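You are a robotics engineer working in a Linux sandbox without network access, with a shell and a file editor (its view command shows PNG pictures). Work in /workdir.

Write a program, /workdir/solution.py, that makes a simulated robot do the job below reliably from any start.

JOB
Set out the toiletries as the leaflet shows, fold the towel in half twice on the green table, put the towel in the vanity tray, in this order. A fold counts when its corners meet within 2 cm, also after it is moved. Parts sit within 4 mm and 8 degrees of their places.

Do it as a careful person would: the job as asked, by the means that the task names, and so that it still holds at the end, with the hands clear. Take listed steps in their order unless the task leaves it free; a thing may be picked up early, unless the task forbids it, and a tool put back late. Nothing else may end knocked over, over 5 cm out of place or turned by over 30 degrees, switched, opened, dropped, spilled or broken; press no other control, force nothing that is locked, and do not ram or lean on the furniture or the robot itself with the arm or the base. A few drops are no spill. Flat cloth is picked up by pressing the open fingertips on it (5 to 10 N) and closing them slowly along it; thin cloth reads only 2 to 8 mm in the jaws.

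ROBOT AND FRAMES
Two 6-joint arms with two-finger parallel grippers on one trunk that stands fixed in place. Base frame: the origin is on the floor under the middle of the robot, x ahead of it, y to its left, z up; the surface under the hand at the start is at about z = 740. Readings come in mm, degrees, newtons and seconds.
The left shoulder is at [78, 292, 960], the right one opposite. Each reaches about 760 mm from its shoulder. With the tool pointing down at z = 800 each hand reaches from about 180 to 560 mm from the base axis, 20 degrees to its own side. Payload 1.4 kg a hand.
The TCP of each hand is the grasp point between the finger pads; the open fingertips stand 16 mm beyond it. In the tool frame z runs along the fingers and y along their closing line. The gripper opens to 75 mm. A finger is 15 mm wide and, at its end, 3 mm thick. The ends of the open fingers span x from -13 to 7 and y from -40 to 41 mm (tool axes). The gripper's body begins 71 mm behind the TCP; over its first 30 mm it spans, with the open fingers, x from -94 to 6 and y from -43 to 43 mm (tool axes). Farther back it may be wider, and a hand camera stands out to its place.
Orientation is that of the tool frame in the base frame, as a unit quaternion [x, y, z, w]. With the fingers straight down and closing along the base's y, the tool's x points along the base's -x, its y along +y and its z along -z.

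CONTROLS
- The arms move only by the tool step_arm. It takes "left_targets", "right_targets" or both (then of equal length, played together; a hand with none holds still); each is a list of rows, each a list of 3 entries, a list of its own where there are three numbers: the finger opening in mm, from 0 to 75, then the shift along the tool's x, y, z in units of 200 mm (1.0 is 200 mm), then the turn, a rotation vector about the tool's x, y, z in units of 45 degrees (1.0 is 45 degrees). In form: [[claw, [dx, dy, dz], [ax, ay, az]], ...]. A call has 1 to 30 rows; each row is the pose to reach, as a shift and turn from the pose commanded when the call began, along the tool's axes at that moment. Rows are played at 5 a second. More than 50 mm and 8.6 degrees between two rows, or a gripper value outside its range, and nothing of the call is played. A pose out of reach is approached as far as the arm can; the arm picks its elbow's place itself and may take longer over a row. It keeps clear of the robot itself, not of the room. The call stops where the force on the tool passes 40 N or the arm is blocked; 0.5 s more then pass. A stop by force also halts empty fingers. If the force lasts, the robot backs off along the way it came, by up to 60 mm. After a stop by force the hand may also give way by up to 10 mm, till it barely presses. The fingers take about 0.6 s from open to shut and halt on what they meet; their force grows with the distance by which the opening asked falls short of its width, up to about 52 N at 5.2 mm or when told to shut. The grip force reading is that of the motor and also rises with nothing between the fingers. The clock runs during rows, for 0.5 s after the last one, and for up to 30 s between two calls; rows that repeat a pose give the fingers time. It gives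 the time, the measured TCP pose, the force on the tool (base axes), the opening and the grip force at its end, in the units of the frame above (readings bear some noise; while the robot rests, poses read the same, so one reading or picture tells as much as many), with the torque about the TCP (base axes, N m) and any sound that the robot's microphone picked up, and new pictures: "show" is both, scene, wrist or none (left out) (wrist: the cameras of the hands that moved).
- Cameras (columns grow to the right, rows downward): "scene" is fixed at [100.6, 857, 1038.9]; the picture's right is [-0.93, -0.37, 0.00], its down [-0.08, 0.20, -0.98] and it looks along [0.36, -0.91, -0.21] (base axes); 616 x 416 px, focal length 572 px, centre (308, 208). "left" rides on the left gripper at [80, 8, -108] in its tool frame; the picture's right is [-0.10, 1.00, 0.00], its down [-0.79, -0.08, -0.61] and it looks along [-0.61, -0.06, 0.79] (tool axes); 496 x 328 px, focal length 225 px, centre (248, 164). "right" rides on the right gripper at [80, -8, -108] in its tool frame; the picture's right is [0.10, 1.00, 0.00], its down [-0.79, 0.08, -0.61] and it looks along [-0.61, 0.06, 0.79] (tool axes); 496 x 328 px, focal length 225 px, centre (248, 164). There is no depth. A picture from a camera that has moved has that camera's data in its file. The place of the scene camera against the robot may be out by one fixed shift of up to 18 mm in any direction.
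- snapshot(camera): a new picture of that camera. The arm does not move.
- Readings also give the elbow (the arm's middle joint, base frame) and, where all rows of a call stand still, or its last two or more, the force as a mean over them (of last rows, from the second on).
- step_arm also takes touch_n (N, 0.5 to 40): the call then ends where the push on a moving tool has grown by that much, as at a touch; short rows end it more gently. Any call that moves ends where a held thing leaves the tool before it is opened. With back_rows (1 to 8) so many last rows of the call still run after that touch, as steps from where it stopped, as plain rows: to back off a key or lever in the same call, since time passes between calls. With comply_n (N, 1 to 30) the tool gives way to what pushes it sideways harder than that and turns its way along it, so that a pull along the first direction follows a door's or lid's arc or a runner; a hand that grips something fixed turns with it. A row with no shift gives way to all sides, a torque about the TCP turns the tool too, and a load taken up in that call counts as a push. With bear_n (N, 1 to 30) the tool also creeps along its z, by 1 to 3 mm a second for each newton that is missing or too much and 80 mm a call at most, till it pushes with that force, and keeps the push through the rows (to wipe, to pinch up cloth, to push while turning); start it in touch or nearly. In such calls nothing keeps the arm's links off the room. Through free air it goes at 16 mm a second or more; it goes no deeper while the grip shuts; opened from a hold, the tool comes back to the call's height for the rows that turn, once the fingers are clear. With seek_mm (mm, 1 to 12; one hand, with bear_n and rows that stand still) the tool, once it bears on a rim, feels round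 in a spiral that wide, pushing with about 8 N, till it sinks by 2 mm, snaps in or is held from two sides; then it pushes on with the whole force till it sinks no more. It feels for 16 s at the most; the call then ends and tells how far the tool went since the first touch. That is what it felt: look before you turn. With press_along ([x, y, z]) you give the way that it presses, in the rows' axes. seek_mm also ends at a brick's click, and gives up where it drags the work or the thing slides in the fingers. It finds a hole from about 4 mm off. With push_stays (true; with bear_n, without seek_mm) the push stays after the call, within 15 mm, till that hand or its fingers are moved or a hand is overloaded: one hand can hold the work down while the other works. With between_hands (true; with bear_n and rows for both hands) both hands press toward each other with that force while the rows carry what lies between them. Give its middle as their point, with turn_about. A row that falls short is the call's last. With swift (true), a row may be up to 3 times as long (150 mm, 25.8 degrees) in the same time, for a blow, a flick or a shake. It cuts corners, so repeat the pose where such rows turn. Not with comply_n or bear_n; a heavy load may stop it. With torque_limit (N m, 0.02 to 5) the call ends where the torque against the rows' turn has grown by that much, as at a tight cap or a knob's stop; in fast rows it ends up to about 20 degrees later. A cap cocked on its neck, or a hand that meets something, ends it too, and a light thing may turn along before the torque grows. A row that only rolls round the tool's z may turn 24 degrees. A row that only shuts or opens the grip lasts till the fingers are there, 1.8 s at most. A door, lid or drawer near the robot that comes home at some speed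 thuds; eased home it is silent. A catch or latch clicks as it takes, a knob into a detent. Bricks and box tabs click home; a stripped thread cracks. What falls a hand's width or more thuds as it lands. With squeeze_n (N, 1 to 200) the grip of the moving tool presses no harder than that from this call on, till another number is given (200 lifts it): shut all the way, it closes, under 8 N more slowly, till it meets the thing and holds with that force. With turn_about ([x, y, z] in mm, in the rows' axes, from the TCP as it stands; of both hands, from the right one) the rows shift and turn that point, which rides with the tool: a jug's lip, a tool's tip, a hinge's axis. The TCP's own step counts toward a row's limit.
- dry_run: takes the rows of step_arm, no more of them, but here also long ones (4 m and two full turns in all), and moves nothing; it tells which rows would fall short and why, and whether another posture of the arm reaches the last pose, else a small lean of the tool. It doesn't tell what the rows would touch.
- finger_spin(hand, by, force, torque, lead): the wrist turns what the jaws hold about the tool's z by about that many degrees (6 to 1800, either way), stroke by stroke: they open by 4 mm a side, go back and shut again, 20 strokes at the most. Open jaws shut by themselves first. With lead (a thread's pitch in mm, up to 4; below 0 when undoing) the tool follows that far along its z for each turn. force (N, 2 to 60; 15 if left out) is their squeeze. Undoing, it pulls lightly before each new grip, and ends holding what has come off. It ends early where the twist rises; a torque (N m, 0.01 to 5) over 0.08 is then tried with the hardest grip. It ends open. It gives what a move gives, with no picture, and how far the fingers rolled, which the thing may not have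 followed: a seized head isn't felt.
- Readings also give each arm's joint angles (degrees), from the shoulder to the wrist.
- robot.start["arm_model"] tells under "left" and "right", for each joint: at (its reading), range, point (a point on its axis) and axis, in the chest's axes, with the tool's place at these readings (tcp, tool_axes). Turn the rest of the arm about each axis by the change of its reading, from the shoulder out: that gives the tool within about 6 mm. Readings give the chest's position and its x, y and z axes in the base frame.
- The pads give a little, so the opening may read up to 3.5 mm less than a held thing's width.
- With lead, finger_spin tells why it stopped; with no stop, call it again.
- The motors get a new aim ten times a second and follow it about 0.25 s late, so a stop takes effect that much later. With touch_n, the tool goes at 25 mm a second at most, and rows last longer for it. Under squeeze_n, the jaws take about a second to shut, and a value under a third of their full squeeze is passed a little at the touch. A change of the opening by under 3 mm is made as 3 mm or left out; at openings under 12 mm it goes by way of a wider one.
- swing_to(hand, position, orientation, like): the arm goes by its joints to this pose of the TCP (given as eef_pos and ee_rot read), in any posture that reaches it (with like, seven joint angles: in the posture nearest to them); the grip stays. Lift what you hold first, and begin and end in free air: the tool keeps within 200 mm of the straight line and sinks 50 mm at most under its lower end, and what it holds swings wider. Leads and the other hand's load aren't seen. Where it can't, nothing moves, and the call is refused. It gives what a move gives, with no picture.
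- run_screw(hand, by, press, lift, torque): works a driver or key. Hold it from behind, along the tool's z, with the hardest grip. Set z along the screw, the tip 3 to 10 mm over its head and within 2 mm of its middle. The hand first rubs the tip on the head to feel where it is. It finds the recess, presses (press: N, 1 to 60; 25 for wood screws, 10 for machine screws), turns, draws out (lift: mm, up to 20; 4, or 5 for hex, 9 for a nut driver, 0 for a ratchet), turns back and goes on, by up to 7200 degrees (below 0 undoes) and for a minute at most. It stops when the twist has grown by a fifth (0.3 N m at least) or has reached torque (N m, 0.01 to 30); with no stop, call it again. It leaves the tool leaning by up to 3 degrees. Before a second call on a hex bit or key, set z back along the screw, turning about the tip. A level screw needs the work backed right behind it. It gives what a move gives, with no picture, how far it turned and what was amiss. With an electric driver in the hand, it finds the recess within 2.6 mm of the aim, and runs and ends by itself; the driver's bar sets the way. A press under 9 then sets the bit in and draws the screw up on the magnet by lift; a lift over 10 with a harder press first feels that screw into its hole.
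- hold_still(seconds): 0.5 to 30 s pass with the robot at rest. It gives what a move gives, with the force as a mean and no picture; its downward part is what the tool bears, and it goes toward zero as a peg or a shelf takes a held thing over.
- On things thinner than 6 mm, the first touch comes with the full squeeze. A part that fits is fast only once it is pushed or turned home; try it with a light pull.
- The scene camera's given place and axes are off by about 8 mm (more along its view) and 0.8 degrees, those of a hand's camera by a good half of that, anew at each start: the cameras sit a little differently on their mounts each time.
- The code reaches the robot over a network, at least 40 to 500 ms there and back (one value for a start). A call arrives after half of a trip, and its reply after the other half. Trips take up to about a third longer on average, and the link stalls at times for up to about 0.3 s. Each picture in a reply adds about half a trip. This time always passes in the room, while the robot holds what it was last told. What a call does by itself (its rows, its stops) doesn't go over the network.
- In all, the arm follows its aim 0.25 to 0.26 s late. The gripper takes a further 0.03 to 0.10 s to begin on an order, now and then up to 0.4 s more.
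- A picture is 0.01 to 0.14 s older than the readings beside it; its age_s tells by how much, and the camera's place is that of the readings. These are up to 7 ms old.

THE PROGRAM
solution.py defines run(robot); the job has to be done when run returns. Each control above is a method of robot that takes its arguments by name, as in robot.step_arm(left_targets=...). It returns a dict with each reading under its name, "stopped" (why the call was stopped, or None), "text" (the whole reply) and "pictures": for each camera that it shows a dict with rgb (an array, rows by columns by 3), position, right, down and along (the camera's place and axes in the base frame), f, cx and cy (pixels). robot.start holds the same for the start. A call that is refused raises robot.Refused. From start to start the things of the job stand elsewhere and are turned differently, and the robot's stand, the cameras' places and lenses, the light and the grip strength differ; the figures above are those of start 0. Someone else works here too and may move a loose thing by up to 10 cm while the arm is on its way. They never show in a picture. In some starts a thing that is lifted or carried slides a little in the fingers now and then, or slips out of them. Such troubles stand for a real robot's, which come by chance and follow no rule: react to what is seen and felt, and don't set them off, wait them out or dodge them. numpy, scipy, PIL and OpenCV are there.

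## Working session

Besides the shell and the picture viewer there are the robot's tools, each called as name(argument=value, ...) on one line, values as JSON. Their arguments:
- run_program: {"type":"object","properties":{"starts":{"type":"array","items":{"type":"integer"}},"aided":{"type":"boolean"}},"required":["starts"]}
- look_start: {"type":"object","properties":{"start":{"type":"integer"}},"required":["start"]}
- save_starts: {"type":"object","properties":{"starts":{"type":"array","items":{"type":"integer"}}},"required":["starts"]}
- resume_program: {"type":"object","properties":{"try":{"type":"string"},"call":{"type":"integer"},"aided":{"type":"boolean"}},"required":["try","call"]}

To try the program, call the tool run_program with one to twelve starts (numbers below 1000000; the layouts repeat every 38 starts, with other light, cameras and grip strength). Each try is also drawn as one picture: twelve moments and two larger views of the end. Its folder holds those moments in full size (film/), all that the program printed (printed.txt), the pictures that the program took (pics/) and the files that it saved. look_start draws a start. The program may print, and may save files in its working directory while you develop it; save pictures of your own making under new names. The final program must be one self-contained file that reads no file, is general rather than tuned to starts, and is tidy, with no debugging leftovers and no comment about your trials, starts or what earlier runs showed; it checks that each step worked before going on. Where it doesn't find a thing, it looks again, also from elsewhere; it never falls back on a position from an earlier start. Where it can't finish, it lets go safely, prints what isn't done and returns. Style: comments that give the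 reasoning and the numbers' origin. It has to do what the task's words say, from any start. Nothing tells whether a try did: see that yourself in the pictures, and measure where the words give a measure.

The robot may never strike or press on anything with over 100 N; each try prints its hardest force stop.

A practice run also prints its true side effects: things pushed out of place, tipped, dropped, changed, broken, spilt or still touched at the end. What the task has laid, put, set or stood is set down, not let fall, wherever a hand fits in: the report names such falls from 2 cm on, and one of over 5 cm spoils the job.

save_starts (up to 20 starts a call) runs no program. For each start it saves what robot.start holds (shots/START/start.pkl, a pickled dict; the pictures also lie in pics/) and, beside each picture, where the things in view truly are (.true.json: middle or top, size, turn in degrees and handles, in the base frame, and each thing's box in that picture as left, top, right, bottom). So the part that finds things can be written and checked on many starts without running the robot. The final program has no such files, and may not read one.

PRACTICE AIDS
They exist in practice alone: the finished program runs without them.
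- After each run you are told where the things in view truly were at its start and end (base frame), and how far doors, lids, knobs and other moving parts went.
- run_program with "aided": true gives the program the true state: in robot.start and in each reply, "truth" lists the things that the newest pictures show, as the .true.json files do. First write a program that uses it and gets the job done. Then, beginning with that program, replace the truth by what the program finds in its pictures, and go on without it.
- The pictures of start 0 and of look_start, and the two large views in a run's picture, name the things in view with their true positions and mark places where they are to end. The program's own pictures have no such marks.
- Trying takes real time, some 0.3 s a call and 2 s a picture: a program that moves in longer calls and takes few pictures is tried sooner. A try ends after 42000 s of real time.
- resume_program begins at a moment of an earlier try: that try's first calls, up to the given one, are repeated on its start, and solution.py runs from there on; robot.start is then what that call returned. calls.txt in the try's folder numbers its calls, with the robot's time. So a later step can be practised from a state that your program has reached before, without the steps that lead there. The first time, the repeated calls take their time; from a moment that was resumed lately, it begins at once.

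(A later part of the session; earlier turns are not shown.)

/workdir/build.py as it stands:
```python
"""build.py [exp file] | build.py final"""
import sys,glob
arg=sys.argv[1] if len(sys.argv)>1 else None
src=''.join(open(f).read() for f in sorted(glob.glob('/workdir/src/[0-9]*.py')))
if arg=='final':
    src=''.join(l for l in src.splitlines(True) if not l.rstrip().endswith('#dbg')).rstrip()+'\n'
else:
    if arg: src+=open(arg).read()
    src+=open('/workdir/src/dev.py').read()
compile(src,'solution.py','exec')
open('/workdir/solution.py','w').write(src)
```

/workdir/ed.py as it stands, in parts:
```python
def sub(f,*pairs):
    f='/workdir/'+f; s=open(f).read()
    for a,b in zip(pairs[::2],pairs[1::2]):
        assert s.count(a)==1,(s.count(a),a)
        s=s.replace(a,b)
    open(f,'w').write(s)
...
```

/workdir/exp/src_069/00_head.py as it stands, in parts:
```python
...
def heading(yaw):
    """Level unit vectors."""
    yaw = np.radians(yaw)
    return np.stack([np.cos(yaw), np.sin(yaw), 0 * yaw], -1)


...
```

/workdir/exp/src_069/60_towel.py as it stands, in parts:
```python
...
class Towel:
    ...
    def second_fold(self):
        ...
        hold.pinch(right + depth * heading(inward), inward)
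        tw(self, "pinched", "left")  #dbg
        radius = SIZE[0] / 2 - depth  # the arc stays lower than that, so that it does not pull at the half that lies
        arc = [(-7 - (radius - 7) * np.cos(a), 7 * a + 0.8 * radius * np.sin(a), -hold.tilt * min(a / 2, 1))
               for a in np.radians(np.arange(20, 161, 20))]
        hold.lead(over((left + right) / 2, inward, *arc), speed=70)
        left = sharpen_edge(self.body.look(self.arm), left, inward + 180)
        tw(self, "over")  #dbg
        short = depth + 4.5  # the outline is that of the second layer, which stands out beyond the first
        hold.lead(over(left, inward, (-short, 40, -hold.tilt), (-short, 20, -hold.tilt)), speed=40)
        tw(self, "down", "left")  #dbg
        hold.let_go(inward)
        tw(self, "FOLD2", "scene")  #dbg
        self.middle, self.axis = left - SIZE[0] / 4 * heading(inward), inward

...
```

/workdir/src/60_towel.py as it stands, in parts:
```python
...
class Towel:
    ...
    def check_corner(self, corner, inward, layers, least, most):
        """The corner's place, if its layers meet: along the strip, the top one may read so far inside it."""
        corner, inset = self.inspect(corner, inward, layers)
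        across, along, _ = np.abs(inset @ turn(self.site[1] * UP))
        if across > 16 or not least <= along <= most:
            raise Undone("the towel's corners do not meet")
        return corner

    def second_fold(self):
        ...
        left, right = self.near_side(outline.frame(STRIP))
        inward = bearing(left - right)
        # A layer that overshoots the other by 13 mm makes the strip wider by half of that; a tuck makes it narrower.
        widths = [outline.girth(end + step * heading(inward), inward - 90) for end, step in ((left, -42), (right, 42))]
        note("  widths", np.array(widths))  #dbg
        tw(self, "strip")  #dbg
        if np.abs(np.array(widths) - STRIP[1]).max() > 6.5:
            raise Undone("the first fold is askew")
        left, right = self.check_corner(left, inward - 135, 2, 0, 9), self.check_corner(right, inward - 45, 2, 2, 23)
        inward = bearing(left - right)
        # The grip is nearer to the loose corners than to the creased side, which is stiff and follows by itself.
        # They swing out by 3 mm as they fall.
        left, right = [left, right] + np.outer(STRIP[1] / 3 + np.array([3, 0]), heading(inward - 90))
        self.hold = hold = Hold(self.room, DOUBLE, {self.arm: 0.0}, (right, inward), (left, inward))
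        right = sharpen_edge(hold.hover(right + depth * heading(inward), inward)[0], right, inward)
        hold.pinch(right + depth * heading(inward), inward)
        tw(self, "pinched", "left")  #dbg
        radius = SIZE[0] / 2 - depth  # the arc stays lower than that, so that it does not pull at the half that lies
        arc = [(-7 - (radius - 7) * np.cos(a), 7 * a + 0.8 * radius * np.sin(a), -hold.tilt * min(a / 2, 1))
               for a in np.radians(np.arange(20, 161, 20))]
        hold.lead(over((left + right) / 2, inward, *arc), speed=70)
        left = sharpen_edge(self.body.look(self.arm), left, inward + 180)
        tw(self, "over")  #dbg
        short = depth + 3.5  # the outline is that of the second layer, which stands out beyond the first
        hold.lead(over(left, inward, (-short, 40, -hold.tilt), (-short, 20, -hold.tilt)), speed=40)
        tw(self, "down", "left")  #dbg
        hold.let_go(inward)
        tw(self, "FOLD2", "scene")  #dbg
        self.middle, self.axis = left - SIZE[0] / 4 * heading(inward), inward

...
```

```bash
cd /workdir && sed -n 195,470p src/60_towel.py
```

```text
    def pinch(self, point, inward):
        """The inner finger holds the cloth down while the outer one sweeps the edge up against it."""
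        jaws, height = self.grip.jaws, self.grip.inner * PRESSED
        across = heading(inward) * np.cos(np.radians(self.tilt)) + UP * np.sin(np.radians(self.tilt))
        poses = {arm: self.pose(arm, point + height * UP, inward, gap=jaws) for arm in self.places}
        opened = {arm: (p - jaws / 2 * across, R) for arm, (p, R, _) in poses.items()}
        # A first touch tells the true height: 5 mm of error would be 4 N of pressure.
        self.body.move_all({arm: [(p + 35 * UP, R), (p - np.clip(3.5 * arm.give(), 4, 8) * UP, R)]
                            for arm, (p, R) in opened.items()}, speed=45)
        felt = {arm: (arm.pose()[0] - p)[2] for arm, (p, _) in opened.items()}
        self.body.move_all({arm: [(p + (felt[arm] + z) * UP, R) for z in (14, 2)]
                            for arm, (p, R) in opened.items()}, speed=60)
        gaps = np.r_[jaws, np.linspace(jaws, 0, 18), 0, 0]
        for _ in range(4):
            try:  # without a push from the side, the soft arm would let the inner finger slide by 8 mm first
                self.body.track({arm: (arm.solve(p + felt[arm] * UP - gaps[:, None] / 2 * across, R, arm.q)[0], gaps)
                                 for arm, (p, R, _) in poses.items()}, press=5.5, way=0.35 * across - UP)
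                break
            except Slipped:  # the cloth gives way between the pads as it rises: go on from there
                opening = max(arm.opening for arm in poses)
                gaps = np.r_[opening, opening, gaps[gaps < opening], 0]
        for arm, (p, _, pitch) in poses.items():  # an arm that reaches far is truly lower than it reads
            self.sags[arm], self.pitches[arm] = arm.pose()[0][2] - p[2] + height, pitch
            note("  pinch", arm.name, (arm.pose()[0] - p) @ turn(inward * UP), "gap", arm.opening, arm.force, "pitch", pitch, "felt", felt[arm])  #dbg
        self.check()

    def check(self):
        if min(arm.opening for arm in self.places) < 1.2:
            raise Slipped("the towel is not in the fingers")

    def lead(self, stations, speed=100.0):
        """Go through (point, inward) or (point, inward, tilt)."""
        self.body.move_all({arm: [self.pose(arm, *station)[:2] for station in stations] for arm in self.places}, speed)
        for arm in self.places: note("  led", arm.name, (arm.pose()[0] - self.pose(arm, *stations[-1])[0]) @ turn(stations[-1][1] * UP), np.array(self.info), "gap", arm.opening)  #dbg
        self.check()

    def let_go(self, outward, share=1.0):
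        """Open toward the side on which the edge is to fall (by a share of that where room is short), and rise."""
        poses, way, self.places = {arm: arm.pose() for arm in self.places}, share * heading(outward), {}
        self.body.move_all({arm: [(p + 4 * UP + 12 * way, R, 24), (p + 22 * UP + 25 * way, R, 24 + 20 * share)]
                            for arm, (p, R) in poses.items()}, speed=25)
        self.body.move_all({arm: [(p + 85 * UP + 25 * way, R)] for arm, (p, R) in poses.items()})


class Towel:
    """Spreads the towel, folds it and brings it into the tray. It lies to the left of the tray, so the left arm does
    what takes one hand."""

    def __init__(self, room):
        self.room, self.body, self.arm = room, room.body, room.body.left
        hidden = (room.bare > 10) & (room.seen > 1) & (room.green <= 0.2 * room.seen)
        self.middle = at(room.chart.cells.reshape(-1, 2)[room.chart.depth(hidden).argmax()], TABLE_Z)
        self.creased, self.hold, self.site = False, None, None
        self.axis = None  # once it is folded twice, the bearing from the second crease to the open end

    def put_away(self):
        """Take the steps in turn. Each begins with a look at what the one before has left."""
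        steps = [self.first_fold, self.second_fold, self.check_packet, self.stow]
        done = tries = refolds = 0
        while done < len(steps):
            try:
                steps[done]()
                done, tries = done + 1, 0
            except Failure as failure:
                note("FAILED", done, failure)  #dbg
                self.set_down()
                tries += 1
                if isinstance(failure, Undone) or (tries > 3 and done in (1, 2)):
                    done, tries, refolds = 0, 0, refolds + 1
                if refolds > 7 or tries > 9:
                    raise

    def survey(self, distance=430, in_tray=False):
        """Take pictures until each part of the towel's surroundings shows in two of them."""
        arm = self.room.nearer_arm(self.middle) if in_tray else self.arm
        self.room.make_way(arm)
        if arm.gap:
            self.body.grip(arm, 0)
        views = [self.room.look_at(arm, self.middle, distance) or self.body.look(arm)]
        while True:
            outline = Outline(self.room, views, self.middle, in_tray)
            spots = (outline.rim + 25 * outline.normals)[::8]
            lack = np.maximum(2 - sum(view.sample(view.free, spots) > 0.9 for view in views), 0)
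            if len(views) > 5 or (lack.max() < 2 and lack.mean() < 0.2):
                break
            views.append(self.room.look_over(views[0], spots, lack ** 2))
        if self.room.tray_astray(views):
            self.room.look_at_tray()
            self.room.make_way(arm)
            outline = Outline(self.room, views, self.middle, in_tray)
        self.middle = outline.middle
        shot(self.room, outline)  #dbg
        return outline

    def draw_back(self):
        """Draw the heap away from the toiletries, in case it covers one."""
        start = at(self.survey().middle, TABLE_Z + 3)
        ends = start + 130 * heading(self.room.tray.yaw + np.array([90, 65, 115, 40]))
        self.slide(np.linspace(start, ends[self.within_reach(ends).argmax()], 3))

    def choose_site(self):
        """Where both hands fold best: the middle of the folded towel's open edge, and the bearing across it."""
        tray = self.room.tray
        x, y, yaw = grid(np.arange(-235, 40, 10), np.arange(300, 640, 10), np.arange(-50, 31, 5)).reshape(-1, 3).T
        places = tray.to_room(at(np.c_[x, y], TABLE_Z))
        strip = at(np.array([[0, 1], [0, -1], [1, -1], [1, 1]]) * SIZE[::-1] / 2, 0.0)
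        corners = places[:, None] + strip @ turn(np.outer(-yaw, UP))
        spine = np.linspace(corners[:, 1:3].mean(1), corners[:, ::3].mean(1), 5)  # the way of the second fold
        cost = (20 * self.off_table(corners, np.array([55, 55, 25, 25, 55, 55, 55, 25]))
                + strain(self.body.left, corners, 280, 450).sum(1) + strain(self.body.left, spine, 290, 900).sum(0)
                + strain(self.body.right, corners[:, 1:3], 280, np.array([440, 520])).sum(1))
        for i in np.argsort(cost)[:300:3]:
            site = places[i], yaw[i]
            hold = Hold(self.room, SHEET, self.span(SIZE[0], 15), site)
            if hold.reaches(over(*site, (-10, 11), (0, HANG + 45), (170, 115))):
                note("site", *site, tray.to_own(site[0]), cost[i], cost.min())  #dbg
                return site
        raise Failure("there is no room on the table to fold the towel")

    def off_table(self, corners, margin):
        marks = np.concatenate([corners, (corners + np.roll(corners, 1, -2)) / 2], -2)
        return (np.maximum(margin - self.room.chart.read(self.room.bare, marks), 0) ** 2 / 80).sum(-1)

    def askew(self, corners):
        """For the two long sides of rectangles: how far they are turned from facing the robot."""
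        return np.abs(wrap(bearing(corners[..., ::2, :] - corners[..., 1::2, :]) - 90 - self.site[1]))

    def awkwardness(self, corners):
        """For the two long sides of rectangles: how hard it is for both hands to take them by their ends."""
        return (strain(self.body.left, corners[..., ::2, :], 250, 470)
                + strain(self.body.right, corners[..., 1::2, :], 250, 530) + self.askew(corners) ** 2 / 200)

    def misplacement(self, corners, care, shunned):
        """How badly rectangles lie: off the bare table or, as far as that is of concern yet, so that no long side
        but a shunned one is handy. Then turning counts most, since a half turn leads through worse places."""
        cost = 6 * (np.sqrt(9 + self.awkwardness(corners)) - 3)
        cost += 4 * shunned.any() * np.maximum(self.askew(corners) - 20, 0)
        return self.off_table(corners, 30) / 2 + care * np.where(shunned, np.inf, cost).min(-1)

    def best_stroke(self, outline, corners, tired, care, shunned):
        """The straight stroke (worth, from, to) that promises to open most of what the outline lacks of its frame,
        and to leave the towel well placed. It tries other directions than the tired ones."""
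        ways, middle = heading(np.arange(0, 360, 15.0)), outline.middle
        lack = np.maximum((corners @ ways.T).max(0) - (outline.rim @ ways.T).max(0) - 6, 0)
        ends = (outline.rim @ ways.T).argmax(0)
        sharp = ndimage.maximum_filter1d(outline.bends, 5, mode="wrap")[ends] > 75
        inner = outline.points[outline.chart.depth(outline.mask)[outline.mask] > 20]
        inner = inner[self.within_reach(inner)]
        ahead, aside = (inner - middle) @ ways.T, (inner - middle) @ np.cross(ways, UP).T
        which = np.tile(np.repeat(np.arange(len(ways)), 5), 2)
        start = inner[np.repeat(np.r_[ahead.argmax(0), (ahead - np.abs(aside)).argmax(0)], 5)]
        way = heading(bearing(start - middle) + np.tile([-50, -25, 0, 25, 50], 2 * len(ways)))
        pushed = np.maximum((outline.rim @ way.T).max(0) - (start * way).sum(1) - 50, 0)
        centre, turned, unrolled, risk = np.tile(middle, (len(start), 1)), np.zeros(len(start)), 0.0, 0.0
        best = (-np.inf, None, None)
        for length in np.arange(20, 341, 20.0):
            # A sheet dragged at one point turns as a body would whose radius of gyration is 130 mm.
            lever = start + (length - 10) * way - centre
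            spin = np.cross(lever, 20 * way) / (130 ** 2 + norm(lever)[:, None] ** 2)
            shift = 20 * way - np.cross(spin, lever)
            centre, turned = centre + shift, turned + np.degrees(spin[:, 2])
            # What is tucked under at the trailing side sticks to the table and unrolls at half the speed.
            outward = heading(bearing(ways) + turned[:, None])
            moves = shift[:, None] + np.cross(spin[:, None], 180 * outward)
            back = -(moves * outward).sum(2)
            unrolled = unrolled + back / 2 * (back > 0.8 * norm(moves))
            gain = np.minimum(lack, np.maximum(unrolled - 15, 0)).sum(1) / 4
            gain += np.minimum(lack[which], length / 2) * np.where(sharp[which], 1.0, 0.2) * (pushed < 20)
            gain *= np.prod([1 - 0.7 * np.maximum(way @ old, 0) ** 8 for old in tired] or [1], 0)
            after = centre[:, None] + (np.r_[corners, outline.rim[::6]] - middle) @ turn(-turned[:, None] * UP)
            # A part that gets over the table's edge pulls the rest after it, and the forecast worsens with the length.
            risk = risk + np.maximum(20 + 0.15 * length - self.room.chart.read(self.room.table, after[:, 4:]).min(1), 0)
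            harm = max(care, 1) ** 2 * (risk + 0.2 * pushed) + 0.02 * length
            worth = gain - harm - self.misplacement(after[:, :4], care, shunned)
            worth[~self.within_reach(start + length * way)] = -np.inf
            i = worth.argmax()
            if worth[i] > best[0]:
                best = worth[i], start[i], start[i] + length * way[i]
                why = gain[i], self.misplacement(corners, care, shunned), self.misplacement(after[:, :4], care, shunned)[i], risk[i], pushed[i], turned[i], length  #dbg
        note("stroke", np.array(why), "lack", lack.max())  #dbg
        return best[0] + self.misplacement(corners, care, shunned), best[1], best[2]

    def within_reach(self, points):
        radius = norm((points - self.arm.base)[..., :2])
        return (radius > 210) & (radius < 630) & (self.room.chart.read(self.room.bare, points) > 30)

    def near_side(self, corners):
        """The left and right end of a rectangle's handier long side."""
        return corners.reshape(2, 2, 3)[self.awkwardness(corners).argmin()]

    def spread(self):
        """Stroke the towel until it lies flat with a long side in reach, and return that side's ends. Where strokes
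        lead nowhere, lift it and lay it down anew. Tucks at the far side do no harm: they fall out when it hangs."""
        tired, widest, plucks = [], 0.0, 0
        for count in range(40):
            outline = self.survey()
            corners = outline.frame(SIZE)
            for a, b in zip(corners, np.roll(corners, 1, 0)): mark(a, (255, 255, 255), to=b)  #dbg
            sides = corners.reshape(2, 2, 3)
            plain = np.array([outline.plain_part(ends) for ends in sides])
            # Two hands need 220 mm between them.
            usable = (norm(plain[:, 0] - plain[:, 1]) > 220 + 2 * HEM) & (outline.cover > 0.65)
            if outline.cover > widest + 0.03:
                tired, widest = [], outline.cover
            stalled = len(tired) > 2 and usable.any()
            shunned = stalled & ~usable
            side = np.where(shunned, np.inf, self.awkwardness(corners)).argmin()
            flat = norm(sides[side][:, None] - outline.rim).min(1).max() < 12 and outline.cover > 0.93
            note("misses", norm(sides[:, :, None] - outline.rim).min(2), "plain", norm(plain[:, 0] - plain[:, 1]), side, "tired", len(tired))  #dbg
            care = 2.0 if stalled else 1.0 if flat else 0.5 ** len(tired)
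            worth, start, end = self.best_stroke(outline, corners, tired[-3:], care, shunned)
            if flat and worth < care * (5 + count) and self.can_take(sides[side]):
                note("SPREAD", sides[side])  #dbg
                return sides[side]
            try:
                if stalled and not flat and self.can_shake(plain[side]):
                    widest = 0.0
                    self.shake_out(plain[side])
                elif len(tired) > (14 if stalled else 5) or (self.creased and outline.cover < 0.6):
                    widest, plucks, self.creased = 0.0, plucks + 1, False
                    self.pluck(outline, plucks - 1)
                else:
                    mark(start, (0, 255, 255), "%.0f" % worth, to=end)  #dbg
                    tired, self.middle = tired + [unit(end - start)], corners.mean(0) + 0.7 * (end - start)
                    self.slide(at(np.linspace(start, end, 3), TABLE_Z + 3))
            except Failure as failure:  #dbg
                note("spread:", failure); self.set_down()  #dbg
            except Failure:
                self.set_down()
        raise Undone("the towel could not be spread out")

    def slide(self, points, turned=0.0, gap=26.0):
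        """Lay the fingertips lightly on the cloth and take it along through these points, turning it so far."""
        arm, pitch, turns = self.arm, np.arange(0, 76, 4), np.linspace(-turned / 2, turned / 2, len(points))
        for off in (0, 15, -15, 30, -30, 50, -50):
            poses = []
            for point, yaw in zip(points, bearing(points.mean(0) - arm.base) + off + turns):
                R = tool(yaw, pitch)
                best = self.room.best_pose(arm, point - R @ PINCH, R, pitch, gap, margin=6.0, elbow=36)
                poses += [] if best is None else [(point - R[best] @ PINCH, R[best])]
            if len(poses) == len(points):
                break
        else:
            raise Failure("a part of the towel is out of reach")
        p, R = poses[0]
        self.room.travel(arm, p + 90 * UP, R)
        self.body.move(arm, (p + 60 * UP, R, gap), (p, R), speed=90)
        self.body.move(arm, *poses[1:], speed=90, press=2.0)
        note("  slid", arm.pose()[0] - poses[-1][0], arm.force)  #dbg
        p, R = arm.pose()
        self.body.move(arm, (at(p, TABLE_Z + 120), R))

    def span(self, length, shift=0.0):
        """The hands' places for a hold near both ends of an edge."""
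        return {self.body.left: shift + length / 2 - HEM, self.body.right: shift - length / 2 + HEM}

    def two_handed(self, ends, grip=None):
        return Hold(self.room, grip or SHEET, self.span(norm(ends[0] - ends[1])), line(*ends), self.site)

    def can_take(self, ends):
        """Whether both hands get at the ends of an edge, with some room for error."""
        point, inward = line(*ends, SHEET.depth - 8)
        stations = [(point + 15 * way, inward, 0.0, SHEET.jaws) for way in heading(inward + np.arange(0, 360, 90))]
        return self.room.chart.read(self.room.bare, ends).min() > 18 and self.two_handed(ends).reaches(stations)

    def can_shake(self, ends):
        return self.can_take(ends) and self.runway(self.two_handed(ends)) is not None

    def hang(self, point, inward, goal):
        """Lift the gripped edge until the towel hangs free, bring it over a goal and let it come to rest."""
        self.hold.lead(over(point, inward, (5, 40), (40, 150)))
        self.hold.hung = True
        start, turned = point + 40 * heading(inward), wrap(self.site[1] - inward)
        self.hold.lead([(at(start + part * (goal - start), TABLE_Z + HANG + 45), inward + part * turned)
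                        for part in np.linspace(0, 1, 4)])
```

```bash
cd /workdir && sed -n 690,724p src/60_towel.py; cat src/70_run.py; cat src/00_head.py; cat judge.py; cat ed.py
```

```text
        room, tray = self.room, self.room.tray
        arm, last = room.nearer_arm(tray.to_room(at(BAY_MIDDLE, 0.0))), tray.yaw + 90
        places = tray.to_room([[x, 295, TABLE_Z] for x in (-40, -55, -70, -85)])
        stage = places[np.maximum(norm((places - arm.base)[:, :2]), 650).argmin()]
        if rim[:, 1].min() > TRAY_HALF[1]:  # under two fingers set wide, it follows 92 % of the hand's turn
            room.make_way(self.arm)
            way = at(np.linspace(self.middle, stage, 3), TABLE_Z + 4 * PRESSED)
            self.slide(way, wrap(last - self.axis) / 0.92, 70.0)
            self.middle, self.axis = stage, last
            size, rim = self.find_packet()
            pk(self, "STAGED")  #dbg
        if rim[:, 1].max() > TRAY_HALF[1] + 10:
            room.make_way(arm)
            # The drag ends with the crease against the bay's far wall.
            inward, end = self.axis, tray.to_room([-38, -39, TRAY_FLOOR])
            crease = self.middle - size[0] / 2 * heading(inward)
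            crease[2] = tray.ground(crease)
            self.hold = hold = Hold(room, CREASE, {arm: 0.0}, (crease, inward), (end, last))
            step = CREASE.depth * heading(inward)
            point = sharpen_edge(hold.hover(crease + step, inward)[0], crease, inward) + step
            hold.pinch(point, inward)
            pk(self, "pinched", arm.name)  #dbg
            # The hand leans away from the toiletries as it comes down, and overshoots so that the open end drops in.
            approach = over(point, inward, (-8, 30), (-30, 50)) + over(end, last, (120, 60, -15), (60, 42, -25))
            landing = over(end, last, (-9, 26, -30), (0, 22, -30))
            hold.lead(approach[:4 if crease[2] == TABLE_Z else 1] + landing, speed=60)
            pk(self, "laid", "scene", arm.name)  #dbg
            hold.let_go(last + 180, 0.4)
            self.middle, self.axis = end + 70 * heading(last), last
            size, rim = self.find_packet()
        pk(self, "STOWED", "scene")  #dbg
        if (np.abs(rim[:, :2]) > TRAY_HALF + 10).any():
            raise Failure("the towel is not all in the tray")


# ---------------------------------------------------------------- the job

def run(robot):
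    body, to_do = Body(robot), ["set out the toiletries", "fold the towel twice and put it in the tray"]
    keep(body=body)  #dbg
    try:
        tray, views = calibrate(body)
        room = Room(body, tray, views)
        towel = Towel(room)
        keep(tray=tray, room=room, towel=towel)  #dbg
        toiletries = Toiletries(room, views, towel)
        toiletries.set_out()
        note("SETOUT")  #dbg
        del to_do[0]
        towel.put_away()
        to_do = ["make sure that the toiletries are still in their wells"]
        toiletries.set_out(toiletries.take_stock(toiletries.items))
        to_do = ["draw the hands back"]
        room.park(*body.arms)
        note("DONE")  #dbg
    except (Failure, robot.Refused, ValueError) as failure:  # the last comes from a fit with nothing to go on
        note(_tb.format_exc())  #dbg
        print("Stopped, since %s. Not done: %s." % (failure, "; ".join(to_do)))
        with suppress(Failure, robot.Refused):  # each step puts down what it holds when it fails
            for arm in body.arms:
                body.grip(arm, min(arm.opening + 20, OPEN))
            body.lift_hands()
"""Set out the toiletries, fold the towel twice and lay it in the vanity tray.

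The arms are soft and their readings are off by degrees, while a well leaves 1.4 mm of play. So the program
  1. calibrates each arm and its hand camera on the tray, whose edges it knows, and maps the table;
  2. finds each item by colour and shape, grips it, and feels it into its well;
  3. strokes the crumpled towel flat, folds it lengthwise with both hands and crosswise with one;
  4. draws the folded towel into the tray, and looks at the toiletries once more.
Each step is checked in new pictures, and done again from what they show if it has not worked.

Lengths are in mm and angles in degrees, in the base frame unless said otherwise. The sizes and colours of the things
are measured in the hand cameras' pictures, and the arms' properties from their readings against their commands.
"""
from collections import namedtuple
from contextlib import suppress

import cv2
import numpy as np
from scipy import ndimage
from scipy.spatial.transform import Rotation

TABLE_Z = 740.0
UP = np.array([0.0, 0.0, 1.0])
OPEN = 75.0
TIP = 16.0  # the fingertips stand this far beyond the TCP


class Failure(Exception):
    """A step did not work."""


class Slipped(Failure):
    """The hand has lost what it held."""


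# ---------------------------------------------------------------- geometry

def turn(degrees):
    """Rotation matrices for rotation vectors."""
    return Rotation.from_rotvec(np.radians(degrees)).as_matrix()


def turn_of(matrix):
    """Rotation vectors for rotation matrices."""
    return np.degrees(Rotation.from_matrix(matrix).as_rotvec())


def tool(yaw, pitch=0.0, roll=0.0):
    """Tool axes. With no pitch the fingers point down and the camera looks
    toward `yaw`; pitch swings the fingertips out that way."""
    angles = np.stack(np.broadcast_arrays(yaw, -np.asarray(pitch), roll), -1)
    return Rotation.from_euler("ZYX", angles, degrees=True).as_matrix() @ np.diag([-1.0, 1.0, -1.0])


def align(a, b):
    """The smallest rotation that turns the unit vector a into b."""
    axis = np.cross(a, b)
    return turn(unit(axis) * np.degrees(np.arctan2(norm(axis), np.dot(a, b))))


def heading(yaw):
    """Level unit vectors."""
    yaw = np.radians(yaw)
    return np.stack([np.cos(yaw), np.sin(yaw), 0 * yaw], -1)


def bearing(v):
    return np.degrees(np.arctan2(v[..., 1], v[..., 0]))


def wrap(angle, period=360.0):
    return (angle + period / 2) % period - period / 2


def norm(v):
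    return np.linalg.norm(v, axis=-1)


def unit(v):
    return v / (norm(v)[..., None] + 1e-9)


def at(xy, z):
    """The given points, moved to height z."""
    xy = np.asarray(xy, float)[..., :2]
    return np.concatenate([xy, np.broadcast_to(z, xy.shape[:-1])[..., None]], -1)


def grid(*axes):
    return np.stack(np.meshgrid(*axes, indexing="ij"), -1)


def between(rows, places):
    """Rows read off at fractional places."""
    return np.stack([np.interp(places, np.arange(len(rows)), column) for column in np.transpose(rows)], -1)


def apply(R, v):
    """R @ v for stacks of matrices and vectors."""
    return np.einsum("...ij,...j->...i", R, v)


"""corner spreads from pasted end corners"""
import sys,numpy as np
for l in sys.stdin:
    n,c=l.split(' ',1); C=np.array(eval(c),float)
    print(n,'level %.1f'%np.linalg.norm((C[:,None]-C)[...,:2],axis=-1).max(),end=' | ')
def sub(f,*pairs):
    f='/workdir/'+f; s=open(f).read()
    for a,b in zip(pairs[::2],pairs[1::2]):
        assert s.count(a)==1,(s.count(a),a)
        s=s.replace(a,b)
    open(f,'w').write(s)
def between(f,a,b,new):
    f='/workdir/'+f; s=open(f).read(); assert s.count(a)==1,(s.count(a),a); i=s.index(a); j=s.index(b,i) if b else len(s)
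    open(f,'w').write(s[:i]+new+s[j:])
```

```bash
cd /workdir && cp -r src exp/src_072 && python3 - <<'E'
from ed import *
sub('src/60_towel.py',
'''        left, right = self.check_corner(left, inward - 135, 2, 0, 9)''',
'''        # The upper layer should lie flush at the left end and 15 mm short at the right; readings scatter by 4 mm.
        left, right = self.check_corner(left, inward - 135, 2, 0, 9)''',
'They swing out by 3 mm as they fall.','They swing out by 2 mm as they fall.',
'np.array([3, 0]), heading(inward - 90))','np.array([2, 0]), heading(inward - 90))',
'short = depth + 3.5 ','short = depth + 4.5 ')
E
python3 build.py && cat ov.sh && cat an8.py | head -60
```

```text
# ov.sh RUN [width]: one line of events for each try
for d in runs/$1_start*; do echo -n "== ${d#*start}: "; grep -E "FAILED|SETOUT|SPREAD|FOLD1|FOLD2|STAGED|STOWED|DONE|TROUBLE|REFUSED|widths|spread:|plucked|taken|UPPER|VARIANT|STOPPED" $d/notes.txt | sed -E 's/SPREAD.*/SPREAD/; s/(FOLD1|FOLD2) .* D/\1/; s/(STAGED|STOWED) .* D/\1/; s/(plucked|taken) .*/\1/; s/; the commanded.*//; s/stopped in row [0-9]+//; s/the towel.s //; s/ +/ /g' | tr '\n' ' ' | cut -c1-${2:-1800}; done
"""layer offsets (across, along) against the bottom layer at FOLD1, FOLD2, STAGED, STOWED; layers 2,3,4 from below"""
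import sys,re,glob,numpy as np
np.set_printoptions(linewidth=200,suppress=True,precision=1)
rows=[]
for run in sys.argv[1:]:
  for d in sorted(glob.glob(f'runs/{run}_start*')):
    last={}
    for l in open(d+'/notes.txt'):
        m=re.match(r'\[\d+\] (FOLD1|FOLD2|STAGED|STOWED) .*?(\[\[.*\]\])',l)
        if m:
            if m[1]=='FOLD1': last={}
            last[m[1]]=np.array(eval(m[2]),float)
        if m and m[1]=='STOWED' and len(last)==4:
            P=last['FOLD1']; L=sorted(np.flatnonzero(P[:,1]>0),key=lambda i:P[i,2]); 
            # partner along the long side
            mate={0:1,1:0,2:3,3:2}; order=[L[0],L[1],mate[L[1]],mate[L[0]]]
            f1=np.r_[(P[order[1]]-P[order[0]])[:2],(P[order[2]]-P[order[3]])[:2]]
            Q=last['FOLD2'].copy(); Q[0]=0; Q=(Q[order]-Q[order[0]])[:,:2]
            S=np.r_[[[0,0,0]],last['STOWED']]; S=(S[order]-S[order[0]]); S=np.c_[-S[:,1],S[:,0]]
            D=lambda X:np.linalg.norm(X[:,None]-X,axis=-1).max()
            if D(Q)<50:
                rows.append(np.r_[f1,Q[1:].ravel(),D(Q),S[1:].ravel(),D(S)]); print(d[5:].ljust(12),f1.astype(int),Q[1:].ravel().astype(int),int(D(Q)),S[1:].ravel().astype(int),int(D(S)))
R=np.array(rows); print(R.mean(0)); print(R.std(0))
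```

run_program(starts=[1062,1063,1064,1065,1066,1067,1068,1069,1070,1071,1072,1073], aided=true)

```text
start 1062: the program ran to its end; ended at 3012 s after 1657 calls; force stops 0; side effects: none; picture: runs/073_start1062/film.png
truly, at the start (base frame, mm): lotion bottle middle [565.0, 117.0, 779.0], turned -154.0 degrees; mouthwash bottle middle [439.0, 0.0, 779.0], turned -74.0 degrees; bath gel bottle middle [440.0, 117.0, 779.0], turned -169.0 degrees; dental kit middle [474.0, -355.0, 785.0], turned -162.0 degrees; wrapped soap middle [431.0, -202.0, 750.0], turned 60.0 degrees; towel middle [560.0, 332.0, 761.0], its own corners [[561.0, 367.0, 743.0], [618.0, 254.0, 744.0], [551.0, 223.0, 774.0], [471.0, 428.0, 743.0]], 28% lying open; green table top [730.0, 170.0, 740.0], turned -90.0 degrees; vanity tray top [620.0, -91.0, 746.0], turned -90.0 degrees
truly, at the end (base frame, mm): lotion bottle middle [730.0, -229.0, 787.0], turned -174.0 degrees; mouthwash bottle middle [680.0, -228.0, 787.0], turned -105.0 degrees; bath gel bottle middle [631.0, -229.0, 787.0], turned 138.0 degrees; dental kit middle [580.0, -228.0, 793.0], turned -91.0 degrees; wrapped soap middle [520.0, -229.0, 768.0], turned 44.0 degrees; towel middle [578.0, -93.0, 759.0], its own corners [[511.0, 0.0, 749.0], [506.0, -10.0, 768.0], [513.0, 6.0, 764.0], [508.0, -2.0, 755.0]], 26% lying open; green table top [730.0, 170.0, 740.0], turned -90.0 degrees; vanity tray top [620.0, -91.0, 746.0], turned -90.0 degrees

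start 1063: the program ran to its end; ended at 833 s after 469 calls; force stops 0; side effects: none; picture: runs/073_start1063/film.png
truly, at the start (base frame, mm): lotion bottle middle [378.0, 153.0, 779.0], turned 120.0 degrees; mouthwash bottle middle [480.0, 80.0, 779.0], turned -18.0 degrees; bath gel bottle middle [318.0, -22.0, 779.0], turned 179.0 degrees; dental kit middle [314.0, -119.0, 785.0], turned -113.0 degrees; wrapped soap middle [319.0, -251.0, 750.0], turned -123.0 degrees; towel middle [481.0, 334.0, 761.0], its own corners [[477.0, 370.0, 743.0], [559.0, 271.0, 743.0], [507.0, 225.0, 750.0], [376.0, 407.0, 743.0]], 28% lying open; green table top [630.0, 170.0, 740.0], turned -90.0 degrees; vanity tray top [520.0, -91.0, 746.0], turned -90.0 degrees; vanity tray middle [520.0, -125.0, 752.0], turned -90.0 degrees
truly, at the end (base frame, mm): lotion bottle middle [629.0, -228.0, 787.0], turned 69.0 degrees; mouthwash bottle middle [581.0, -228.0, 787.0], turned -49.0 degrees; bath gel bottle middle [531.0, -229.0, 787.0], turned 126.0 degrees; dental kit middle [479.0, -229.0, 793.0], turned -90.0 degrees; wrapped soap middle [419.0, -229.0, 768.0], turned -160.0 degrees; towel middle [480.0, -89.0, 759.0], its own corners [[420.0, 6.0, 760.0], [422.0, 3.0, 778.0], [429.0, 13.0, 776.0], [419.0, 9.0, 768.0]], 27% lying open; green table top [630.0, 170.0, 740.0], turned -90.0 degrees; vanity tray top [520.0, -91.0, 746.0], turned -90.0 degrees; vanity tray middle [520.0, -125.0, 752.0], turned -90.0 degrees

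start 1064: the program ran to its end; ended at 920 s after 525 calls; force stops 0; side effects: none; picture: runs/073_start1064/film.png
truly, at the start (base frame, mm): lotion bottle middle [371.0, 185.0, 779.0], turned 177.0 degrees; mouthwash bottle middle [467.0, 154.0, 779.0], turned 16.0 degrees; bath gel bottle middle [321.0, -171.0, 779.0], turned -171.0 degrees; dental kit middle [473.0, -358.0, 785.0], turned 52.0 degrees; wrapped soap middle [318.0, 3.0, 750.0], turned -2.0 degrees; towel middle [483.0, 265.0, 760.0], its own corners [[502.0, 305.0, 743.0], [526.0, 184.0, 744.0], [438.0, 149.0, 744.0], [431.0, 386.0, 743.0]], 31% lying open; green table top [630.0, 170.0, 740.0], turned -90.0 degrees; vanity tray top [520.0, -91.0, 746.0], turned -90.0 degrees; vanity tray middle [520.0, -125.0, 752.0], turned -90.0 degrees
truly, at the end (base frame, mm): lotion bottle middle [629.0, -228.0, 787.0], turned 112.0 degrees; mouthwash bottle middle [581.0, -228.0, 787.0], turned -13.0 degrees; bath gel bottle middle [531.0, -229.0, 787.0], turned 148.0 degrees; dental kit middle [479.0, -229.0, 793.0], turned 90.0 degrees; wrapped soap middle [420.0, -229.0, 768.0], turned -63.0 degrees; towel middle [477.0, -92.0, 759.0], its own corners [[411.0, 1.0, 749.0], [406.0, -6.0, 772.0], [411.0, 4.0, 763.0], [412.0, 2.0, 757.0]], 26% lying open; green table top [630.0, 170.0, 740.0], turned -90.0 degrees; vanity tray top [520.0, -91.0, 746.0], turned -90.0 degrees; vanity tray middle [520.0, -125.0, 752.0], turned -90.0 degrees

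start 1065: the program ran to its end; ended at 248 s after 154 calls; force stops 0; side effects: van lotion on the floor; picture: runs/073_start1065/film.png
truly, at the start (base frame, mm): lotion bottle middle [430.0, 69.0, 779.0], turned 90.0 degrees; mouthwash bottle middle [443.0, -75.0, 779.0], turned 164.0 degrees; bath gel bottle middle [449.0, -278.0, 779.0], turned 85.0 degrees; dental kit middle [400.0, -147.0, 785.0], turned -89.0 degrees; wrapped soap middle [543.0, -404.0, 750.0], turned -158.0 degrees; towel middle [536.0, 372.0, 762.0], its own corners [[544.0, 408.0, 743.0], [600.0, 292.0, 743.0], [539.0, 264.0, 770.0], [454.0, 470.0, 743.0]], 30% lying open; green table top [730.0, 170.0, 740.0], turned -90.0 degrees; vanity tray top [620.0, -91.0, 746.0], turned -90.0 degrees; vanity tray middle [620.0, -125.0, 752.0], turned -90.0 degrees
truly, at the end (base frame, mm): mouthwash bottle middle [443.0, -75.0, 779.0], turned 164.0 degrees; bath gel bottle middle [449.0, -278.0, 779.0], turned 85.0 degrees; dental kit middle [400.0, -147.0, 785.0], turned -89.0 degrees; wrapped soap middle [543.0, -404.0, 750.0], turned -158.0 degrees; towel middle [536.0, 372.0, 762.0], its own corners [[544.0, 408.0, 743.0], [600.0, 292.0, 743.0], [539.0, 264.0, 770.0], [454.0, 470.0, 743.0]], 30% lying open; green table top [730.0, 170.0, 740.0], turned -90.0 degrees; vanity tray top [620.0, -91.0, 746.0], turned -90.0 degrees
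Stopped, since the lotion was not found. Not done: set out the toiletries; fold the towel twice and put it in the tray.

start 1066: the program ran to its end; ended at 850 s after 535 calls; force stops 0; side effects: none; picture: runs/073_start1066/film.png
truly, at the start (base frame, mm): lotion bottle middle [329.0, -387.0, 779.0], turned 47.0 degrees; mouthwash bottle middle [305.0, 117.0, 779.0], turned 123.0 degrees; bath gel bottle middle [391.0, 57.0, 779.0], turned -28.0 degrees; dental kit middle [236.0, -207.0, 785.0], turned 74.0 degrees; wrapped soap middle [214.0, -274.0, 750.0], turned -172.0 degrees; towel middle [309.0, 242.0, 759.0], its own corners [[315.0, 272.0, 743.0], [362.0, 170.0, 744.0], [271.0, 117.0, 743.0], [235.0, 356.0, 743.0]], 32% lying open; green table top [530.0, 120.0, 740.0], turned -90.0 degrees; vanity tray top [420.0, -141.0, 746.0], turned -90.0 degrees; vanity tray middle [420.0, -175.0, 752.0], turned -90.0 degrees; leaflet middle [695.0, -27.0, 873.0], turned -86.0 degrees
truly, at the end (base frame, mm): lotion bottle middle [531.0, -278.0, 787.0], turned 66.0 degrees; mouthwash bottle middle [480.0, -278.0, 787.0], turned 59.0 degrees; bath gel bottle middle [429.0, -278.0, 787.0], turned -69.0 degrees; dental kit middle [381.0, -279.0, 793.0], turned 91.0 degrees; wrapped soap middle [319.0, -279.0, 768.0], turned -145.0 degrees; towel middle [375.0, -146.0, 760.0], its own corners [[297.0, -66.0, 749.0], [286.0, -70.0, 768.0], [295.0, -68.0, 761.0], [298.0, -60.0, 756.0]], 26% lying open; green table top [530.0, 120.0, 740.0], turned -90.0 degrees; vanity tray top [420.0, -141.0, 746.0], turned -90.0 degrees; vanity tray middle [420.0, -175.0, 752.0], turned -90.0 degrees

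start 1067: the program ran to its end; ended at 776 s after 493 calls; force stops 0; side effects: none; picture: runs/073_start1067/film.png
truly, at the start (base frame, mm): lotion bottle middle [403.0, 119.0, 779.0], turned -58.0 degrees; mouthwash bottle middle [442.0, -349.0, 779.0], turned -98.0 degrees; bath gel bottle middle [524.0, 89.0, 779.0], turned -15.0 degrees; dental kit middle [383.0, -205.0, 785.0], turned 98.0 degrees; wrapped soap middle [372.0, -386.0, 750.0], turned 74.0 degrees; towel middle [537.0, 314.0, 761.0], its own corners [[525.0, 342.0, 743.0], [629.0, 270.0, 743.0], [586.0, 215.0, 754.0], [420.0, 358.0, 743.0]], 29% lying open; green table top [680.0, 120.0, 740.0], turned -90.0 degrees; vanity tray top [570.0, -141.0, 746.0], turned -90.0 degrees; vanity tray middle [570.0, -175.0, 752.0], turned -90.0 degrees
truly, at the end (base frame, mm): lotion bottle middle [680.0, -278.0, 787.0], turned -107.0 degrees; mouthwash bottle middle [629.0, -278.0, 787.0], turned -85.0 degrees; bath gel bottle middle [580.0, -279.0, 787.0], turned -57.0 degrees; dental kit middle [531.0, -279.0, 793.0], turned 90.0 degrees; wrapped soap middle [470.0, -279.0, 768.0], turned 88.0 degrees; towel middle [526.0, -144.0, 759.0], its own corners [[465.0, -50.0, 749.0], [458.0, -57.0, 768.0], [456.0, -47.0, 759.0], [466.0, -47.0, 754.0]], 26% lying open; green table top [680.0, 120.0, 740.0], turned -90.0 degrees; vanity tray top [570.0, -141.0, 746.0], turned -90.0 degrees; vanity tray middle [570.0, -175.0, 752.0], turned -90.0 degrees

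start 1068: the program ran to its end; ended at 1103 s after 632 calls; force stops 0; side effects: none; picture: runs/073_start1068/film.png
truly, at the start (base frame, mm): lotion bottle middle [428.0, -17.0, 779.0], turned 111.0 degrees; mouthwash bottle middle [376.0, -220.0, 779.0], turned -85.0 degrees; bath gel bottle middle [363.0, -148.0, 779.0], turned -58.0 degrees; dental kit middle [375.0, 35.0, 785.0], turned 71.0 degrees; wrapped soap middle [450.0, -449.0, 750.0], turned -15.0 degrees; towel middle [557.0, 177.0, 761.0], its own corners [[560.0, 204.0, 742.0], [613.0, 96.0, 744.0], [534.0, 76.0, 773.0], [476.0, 278.0, 743.0]], 28% lying open; green table top [680.0, 70.0, 740.0], turned -90.0 degrees; vanity tray top [570.0, -191.0, 746.0], turned -90.0 degrees; vanity tray middle [570.0, -225.0, 752.0], turned -90.0 degrees
truly, at the end (base frame, mm): lotion bottle middle [679.0, -328.0, 787.0], turned 64.0 degrees; mouthwash bottle middle [629.0, -328.0, 787.0], turned 9.0 degrees; bath gel bottle middle [581.0, -329.0, 787.0], turned -92.0 degrees; dental kit middle [530.0, -329.0, 793.0], turned 91.0 degrees; wrapped soap middle [471.0, -328.0, 768.0], turned 11.0 degrees; towel middle [529.0, -200.0, 760.0], its own corners [[461.0, -105.0, 749.0], [461.0, -114.0, 767.0], [463.0, -104.0, 760.0], [461.0, -106.0, 755.0]], 25% lying open; green table top [680.0, 70.0, 740.0], turned -90.0 degrees; vanity tray top [570.0, -191.0, 746.0], turned -90.0 degrees; vanity tray middle [570.0, -225.0, 752.0], turned -90.0 degrees

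start 1069: the program ran to its end; ended at 2599 s after 1325 calls; force stops 0; side effects: none; picture: runs/073_start1069/film.png
truly, at the start (base frame, mm): lotion bottle middle [373.0, -16.0, 779.0], turned 157.0 degrees; mouthwash bottle middle [424.0, 129.0, 779.0], turned 86.0 degrees; bath gel bottle middle [393.0, -82.0, 779.0], turned 153.0 degrees; dental kit middle [385.0, -136.0, 785.0], turned -83.0 degrees; wrapped soap middle [479.0, -381.0, 750.0], turned -97.0 degrees; towel middle [518.0, 203.0, 762.0], its own corners [[519.0, 237.0, 743.0], [584.0, 131.0, 744.0], [510.0, 98.0, 772.0], [426.0, 290.0, 743.0]], 28% lying open; green table top [680.0, 120.0, 740.0], turned -90.0 degrees; vanity tray top [570.0, -141.0, 746.0], turned -90.0 degrees
truly, at the end (base frame, mm): lotion bottle middle [680.0, -278.0, 787.0], turned 147.0 degrees; mouthwash bottle middle [631.0, -278.0, 787.0], turned 42.0 degrees; bath gel bottle middle [579.0, -279.0, 787.0], turned -139.0 degrees; dental kit middle [531.0, -278.0, 793.0], turned -90.0 degrees; wrapped soap middle [471.0, -278.0, 768.0], turned -80.0 degrees; towel middle [518.0, -146.0, 759.0], its own corners [[437.0, -76.0, 773.0], [444.0, -62.0, 751.0], [443.0, -61.0, 760.0], [439.0, -59.0, 768.0]], 26% lying open; green table top [680.0, 120.0, 740.0], turned -90.0 degrees; vanity tray top [570.0, -141.0, 746.0], turned -90.0 degrees; vanity tray middle [570.0, -175.0, 752.0], turned -90.0 degrees

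start 1070: the program ran to its end; ended at 817 s after 495 calls; force stops 0; side effects: none; picture: runs/073_start1070/film.png
truly, at the start (base frame, mm): lotion bottle middle [419.0, 54.0, 779.0], turned 118.0 degrees; mouthwash bottle middle [395.0, -52.0, 779.0], turned 39.0 degrees; bath gel bottle middle [389.0, -157.0, 779.0], turned 139.0 degrees; dental kit middle [361.0, -311.0, 785.0], turned 155.0 degrees; wrapped soap middle [481.0, -402.0, 750.0], turned -109.0 degrees; towel middle [566.0, 309.0, 762.0], its own corners [[571.0, 336.0, 743.0], [628.0, 226.0, 743.0], [555.0, 202.0, 773.0], [486.0, 399.0, 743.0]], 28% lying open; green table top [680.0, 120.0, 740.0], turned -90.0 degrees; vanity tray top [570.0, -141.0, 746.0], turned -90.0 degrees; vanity tray middle [570.0, -175.0, 752.0], turned -90.0 degrees
truly, at the end (base frame, mm): lotion bottle middle [680.0, -279.0, 787.0], turned 79.0 degrees; mouthwash bottle middle [630.0, -279.0, 787.0], turned 8.0 degrees; bath gel bottle middle [581.0, -278.0, 787.0], turned 117.0 degrees; dental kit middle [531.0, -279.0, 793.0], turned 90.0 degrees; wrapped soap middle [471.0, -279.0, 768.0], turned -56.0 degrees; towel middle [522.0, -147.0, 759.0], its own corners [[453.0, -57.0, 749.0], [453.0, -62.0, 771.0], [456.0, -48.0, 763.0], [453.0, -55.0, 755.0]], 25% lying open; green table top [680.0, 120.0, 740.0], turned -90.0 degrees; vanity tray top [570.0, -141.0, 746.0], turned -90.0 degrees; vanity tray middle [570.0, -175.0, 752.0], turned -90.0 degrees

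start 1071: the program ran to its end; ended at 697 s after 461 calls; force stops 0; side effects: none; picture: runs/073_start1071/film.png
truly, at the start (base frame, mm): lotion bottle middle [452.0, 135.0, 779.0], turned -22.0 degrees; mouthwash bottle middle [364.0, -148.0, 779.0], turned 84.0 degrees; bath gel bottle middle [369.0, -233.0, 779.0], turned 98.0 degrees; dental kit middle [385.0, -371.0, 785.0], turned 83.0 degrees; wrapped soap middle [443.0, 44.0, 750.0], turned -172.0 degrees; towel middle [533.0, 317.0, 760.0], its own corners [[525.0, 355.0, 743.0], [621.0, 281.0, 744.0], [591.0, 218.0, 752.0], [421.0, 371.0, 743.0]], 32% lying open; green table top [680.0, 120.0, 740.0], turned -90.0 degrees; vanity tray top [570.0, -141.0, 746.0], turned -90.0 degrees; vanity tray middle [570.0, -175.0, 752.0], turned -90.0 degrees
truly, at the end (base frame, mm): lotion bottle middle [680.0, -279.0, 787.0], turned -76.0 degrees; mouthwash bottle middle [629.0, -278.0, 787.0], turned 62.0 degrees; bath gel bottle middle [581.0, -279.0, 787.0], turned 93.0 degrees; dental kit middle [529.0, -278.0, 793.0], turned 90.0 degrees; wrapped soap middle [469.0, -279.0, 768.0], turned 139.0 degrees; towel middle [528.0, -142.0, 759.0], its own corners [[460.0, -50.0, 749.0], [464.0, -53.0, 771.0], [467.0, -40.0, 767.0], [462.0, -49.0, 755.0]], 26% lying open; green table top [680.0, 120.0, 740.0], turned -90.0 degrees; vanity tray top [570.0, -141.0, 746.0], turned -90.0 degrees; vanity tray middle [570.0, -175.0, 752.0], turned -90.0 degrees

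start 1072: the program ran to its end; ended at 1015 s after 556 calls; force stops 0; side effects: none; picture: runs/073_start1072/film.png
truly, at the start (base frame, mm): lotion bottle middle [355.0, 163.0, 779.0], turned -175.0 degrees; mouthwash bottle middle [454.0, -271.0, 779.0], turned 134.0 degrees; bath gel bottle middle [281.0, 43.0, 779.0], turned -135.0 degrees; dental kit middle [293.0, 140.0, 785.0], turned -155.0 degrees; wrapped soap middle [267.0, -69.0, 750.0], turned -138.0 degrees; towel middle [401.0, 327.0, 762.0], its own corners [[397.0, 363.0, 743.0], [496.0, 282.0, 743.0], [444.0, 231.0, 761.0], [295.0, 384.0, 743.0]], 29% lying open; green table top [580.0, 220.0, 740.0], turned -90.0 degrees; vanity tray top [470.0, -41.0, 746.0], turned -90.0 degrees; vanity tray middle [470.0, -75.0, 752.0], turned -90.0 degrees
truly, at the end (base frame, mm): lotion bottle middle [581.0, -178.0, 787.0], turned 151.0 degrees; mouthwash bottle middle [529.0, -178.0, 787.0], turned 135.0 degrees; bath gel bottle middle [480.0, -178.0, 787.0], turned 174.0 degrees; dental kit middle [430.0, -179.0, 793.0], turned 91.0 degrees; wrapped soap middle [370.0, -179.0, 768.0], turned 150.0 degrees; towel middle [436.0, -51.0, 760.0], its own corners [[376.0, 53.0, 749.0], [379.0, 35.0, 776.0], [377.0, 48.0, 763.0], [375.0, 48.0, 756.0]], 25% lying open; green table top [580.0, 220.0, 740.0], turned -90.0 degrees; vanity tray top [470.0, -41.0, 746.0], turned -90.0 degrees; vanity tray middle [470.0, -75.0, 752.0], turned -90.0 degrees

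start 1073: the program ran to its end; ended at 990 s after 492 calls; force stops 0; side effects: none; picture: runs/073_start1073/film.png
truly, at the start (base frame, mm): lotion bottle middle [239.0, -109.0, 779.0], turned 94.0 degrees; mouthwash bottle middle [379.0, 67.0, 779.0], turned 176.0 degrees; bath gel bottle middle [258.0, 101.0, 779.0], turned -32.0 degrees; dental kit middle [236.0, -182.0, 785.0], turned 63.0 degrees; wrapped soap middle [343.0, -515.0, 750.0], turned -89.0 degrees; towel middle [398.0, 163.0, 763.0], its own corners [[398.0, 198.0, 743.0], [476.0, 95.0, 743.0], [415.0, 68.0, 784.0], [299.0, 239.0, 743.0]], 28% lying open; green table top [530.0, 70.0, 740.0], turned -90.0 degrees; vanity tray top [420.0, -191.0, 746.0], turned -90.0 degrees; vanity tray middle [420.0, -225.0, 752.0], turned -90.0 degrees; leaflet middle [706.0, -175.0, 873.0], turned -86.0 degrees
truly, at the end (base frame, mm): lotion bottle middle [529.0, -328.0, 787.0], turned 69.0 degrees; mouthwash bottle middle [479.0, -328.0, 787.0], turned 132.0 degrees; bath gel bottle middle [431.0, -328.0, 787.0], turned -85.0 degrees; dental kit middle [379.0, -329.0, 793.0], turned 90.0 degrees; wrapped soap middle [321.0, -329.0, 768.0], turned -24.0 degrees; towel middle [380.0, -194.0, 759.0], its own corners [[307.0, -108.0, 749.0], [309.0, -104.0, 769.0], [311.0, -98.0, 760.0], [310.0, -103.0, 755.0]], 26% lying open; green table top [530.0, 70.0, 740.0], turned -90.0 degrees; vanity tray top [420.0, -191.0, 746.0], turned -90.0 degrees; vanity tray middle [420.0, -225.0, 752.0], turned -90.0 degrees
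```

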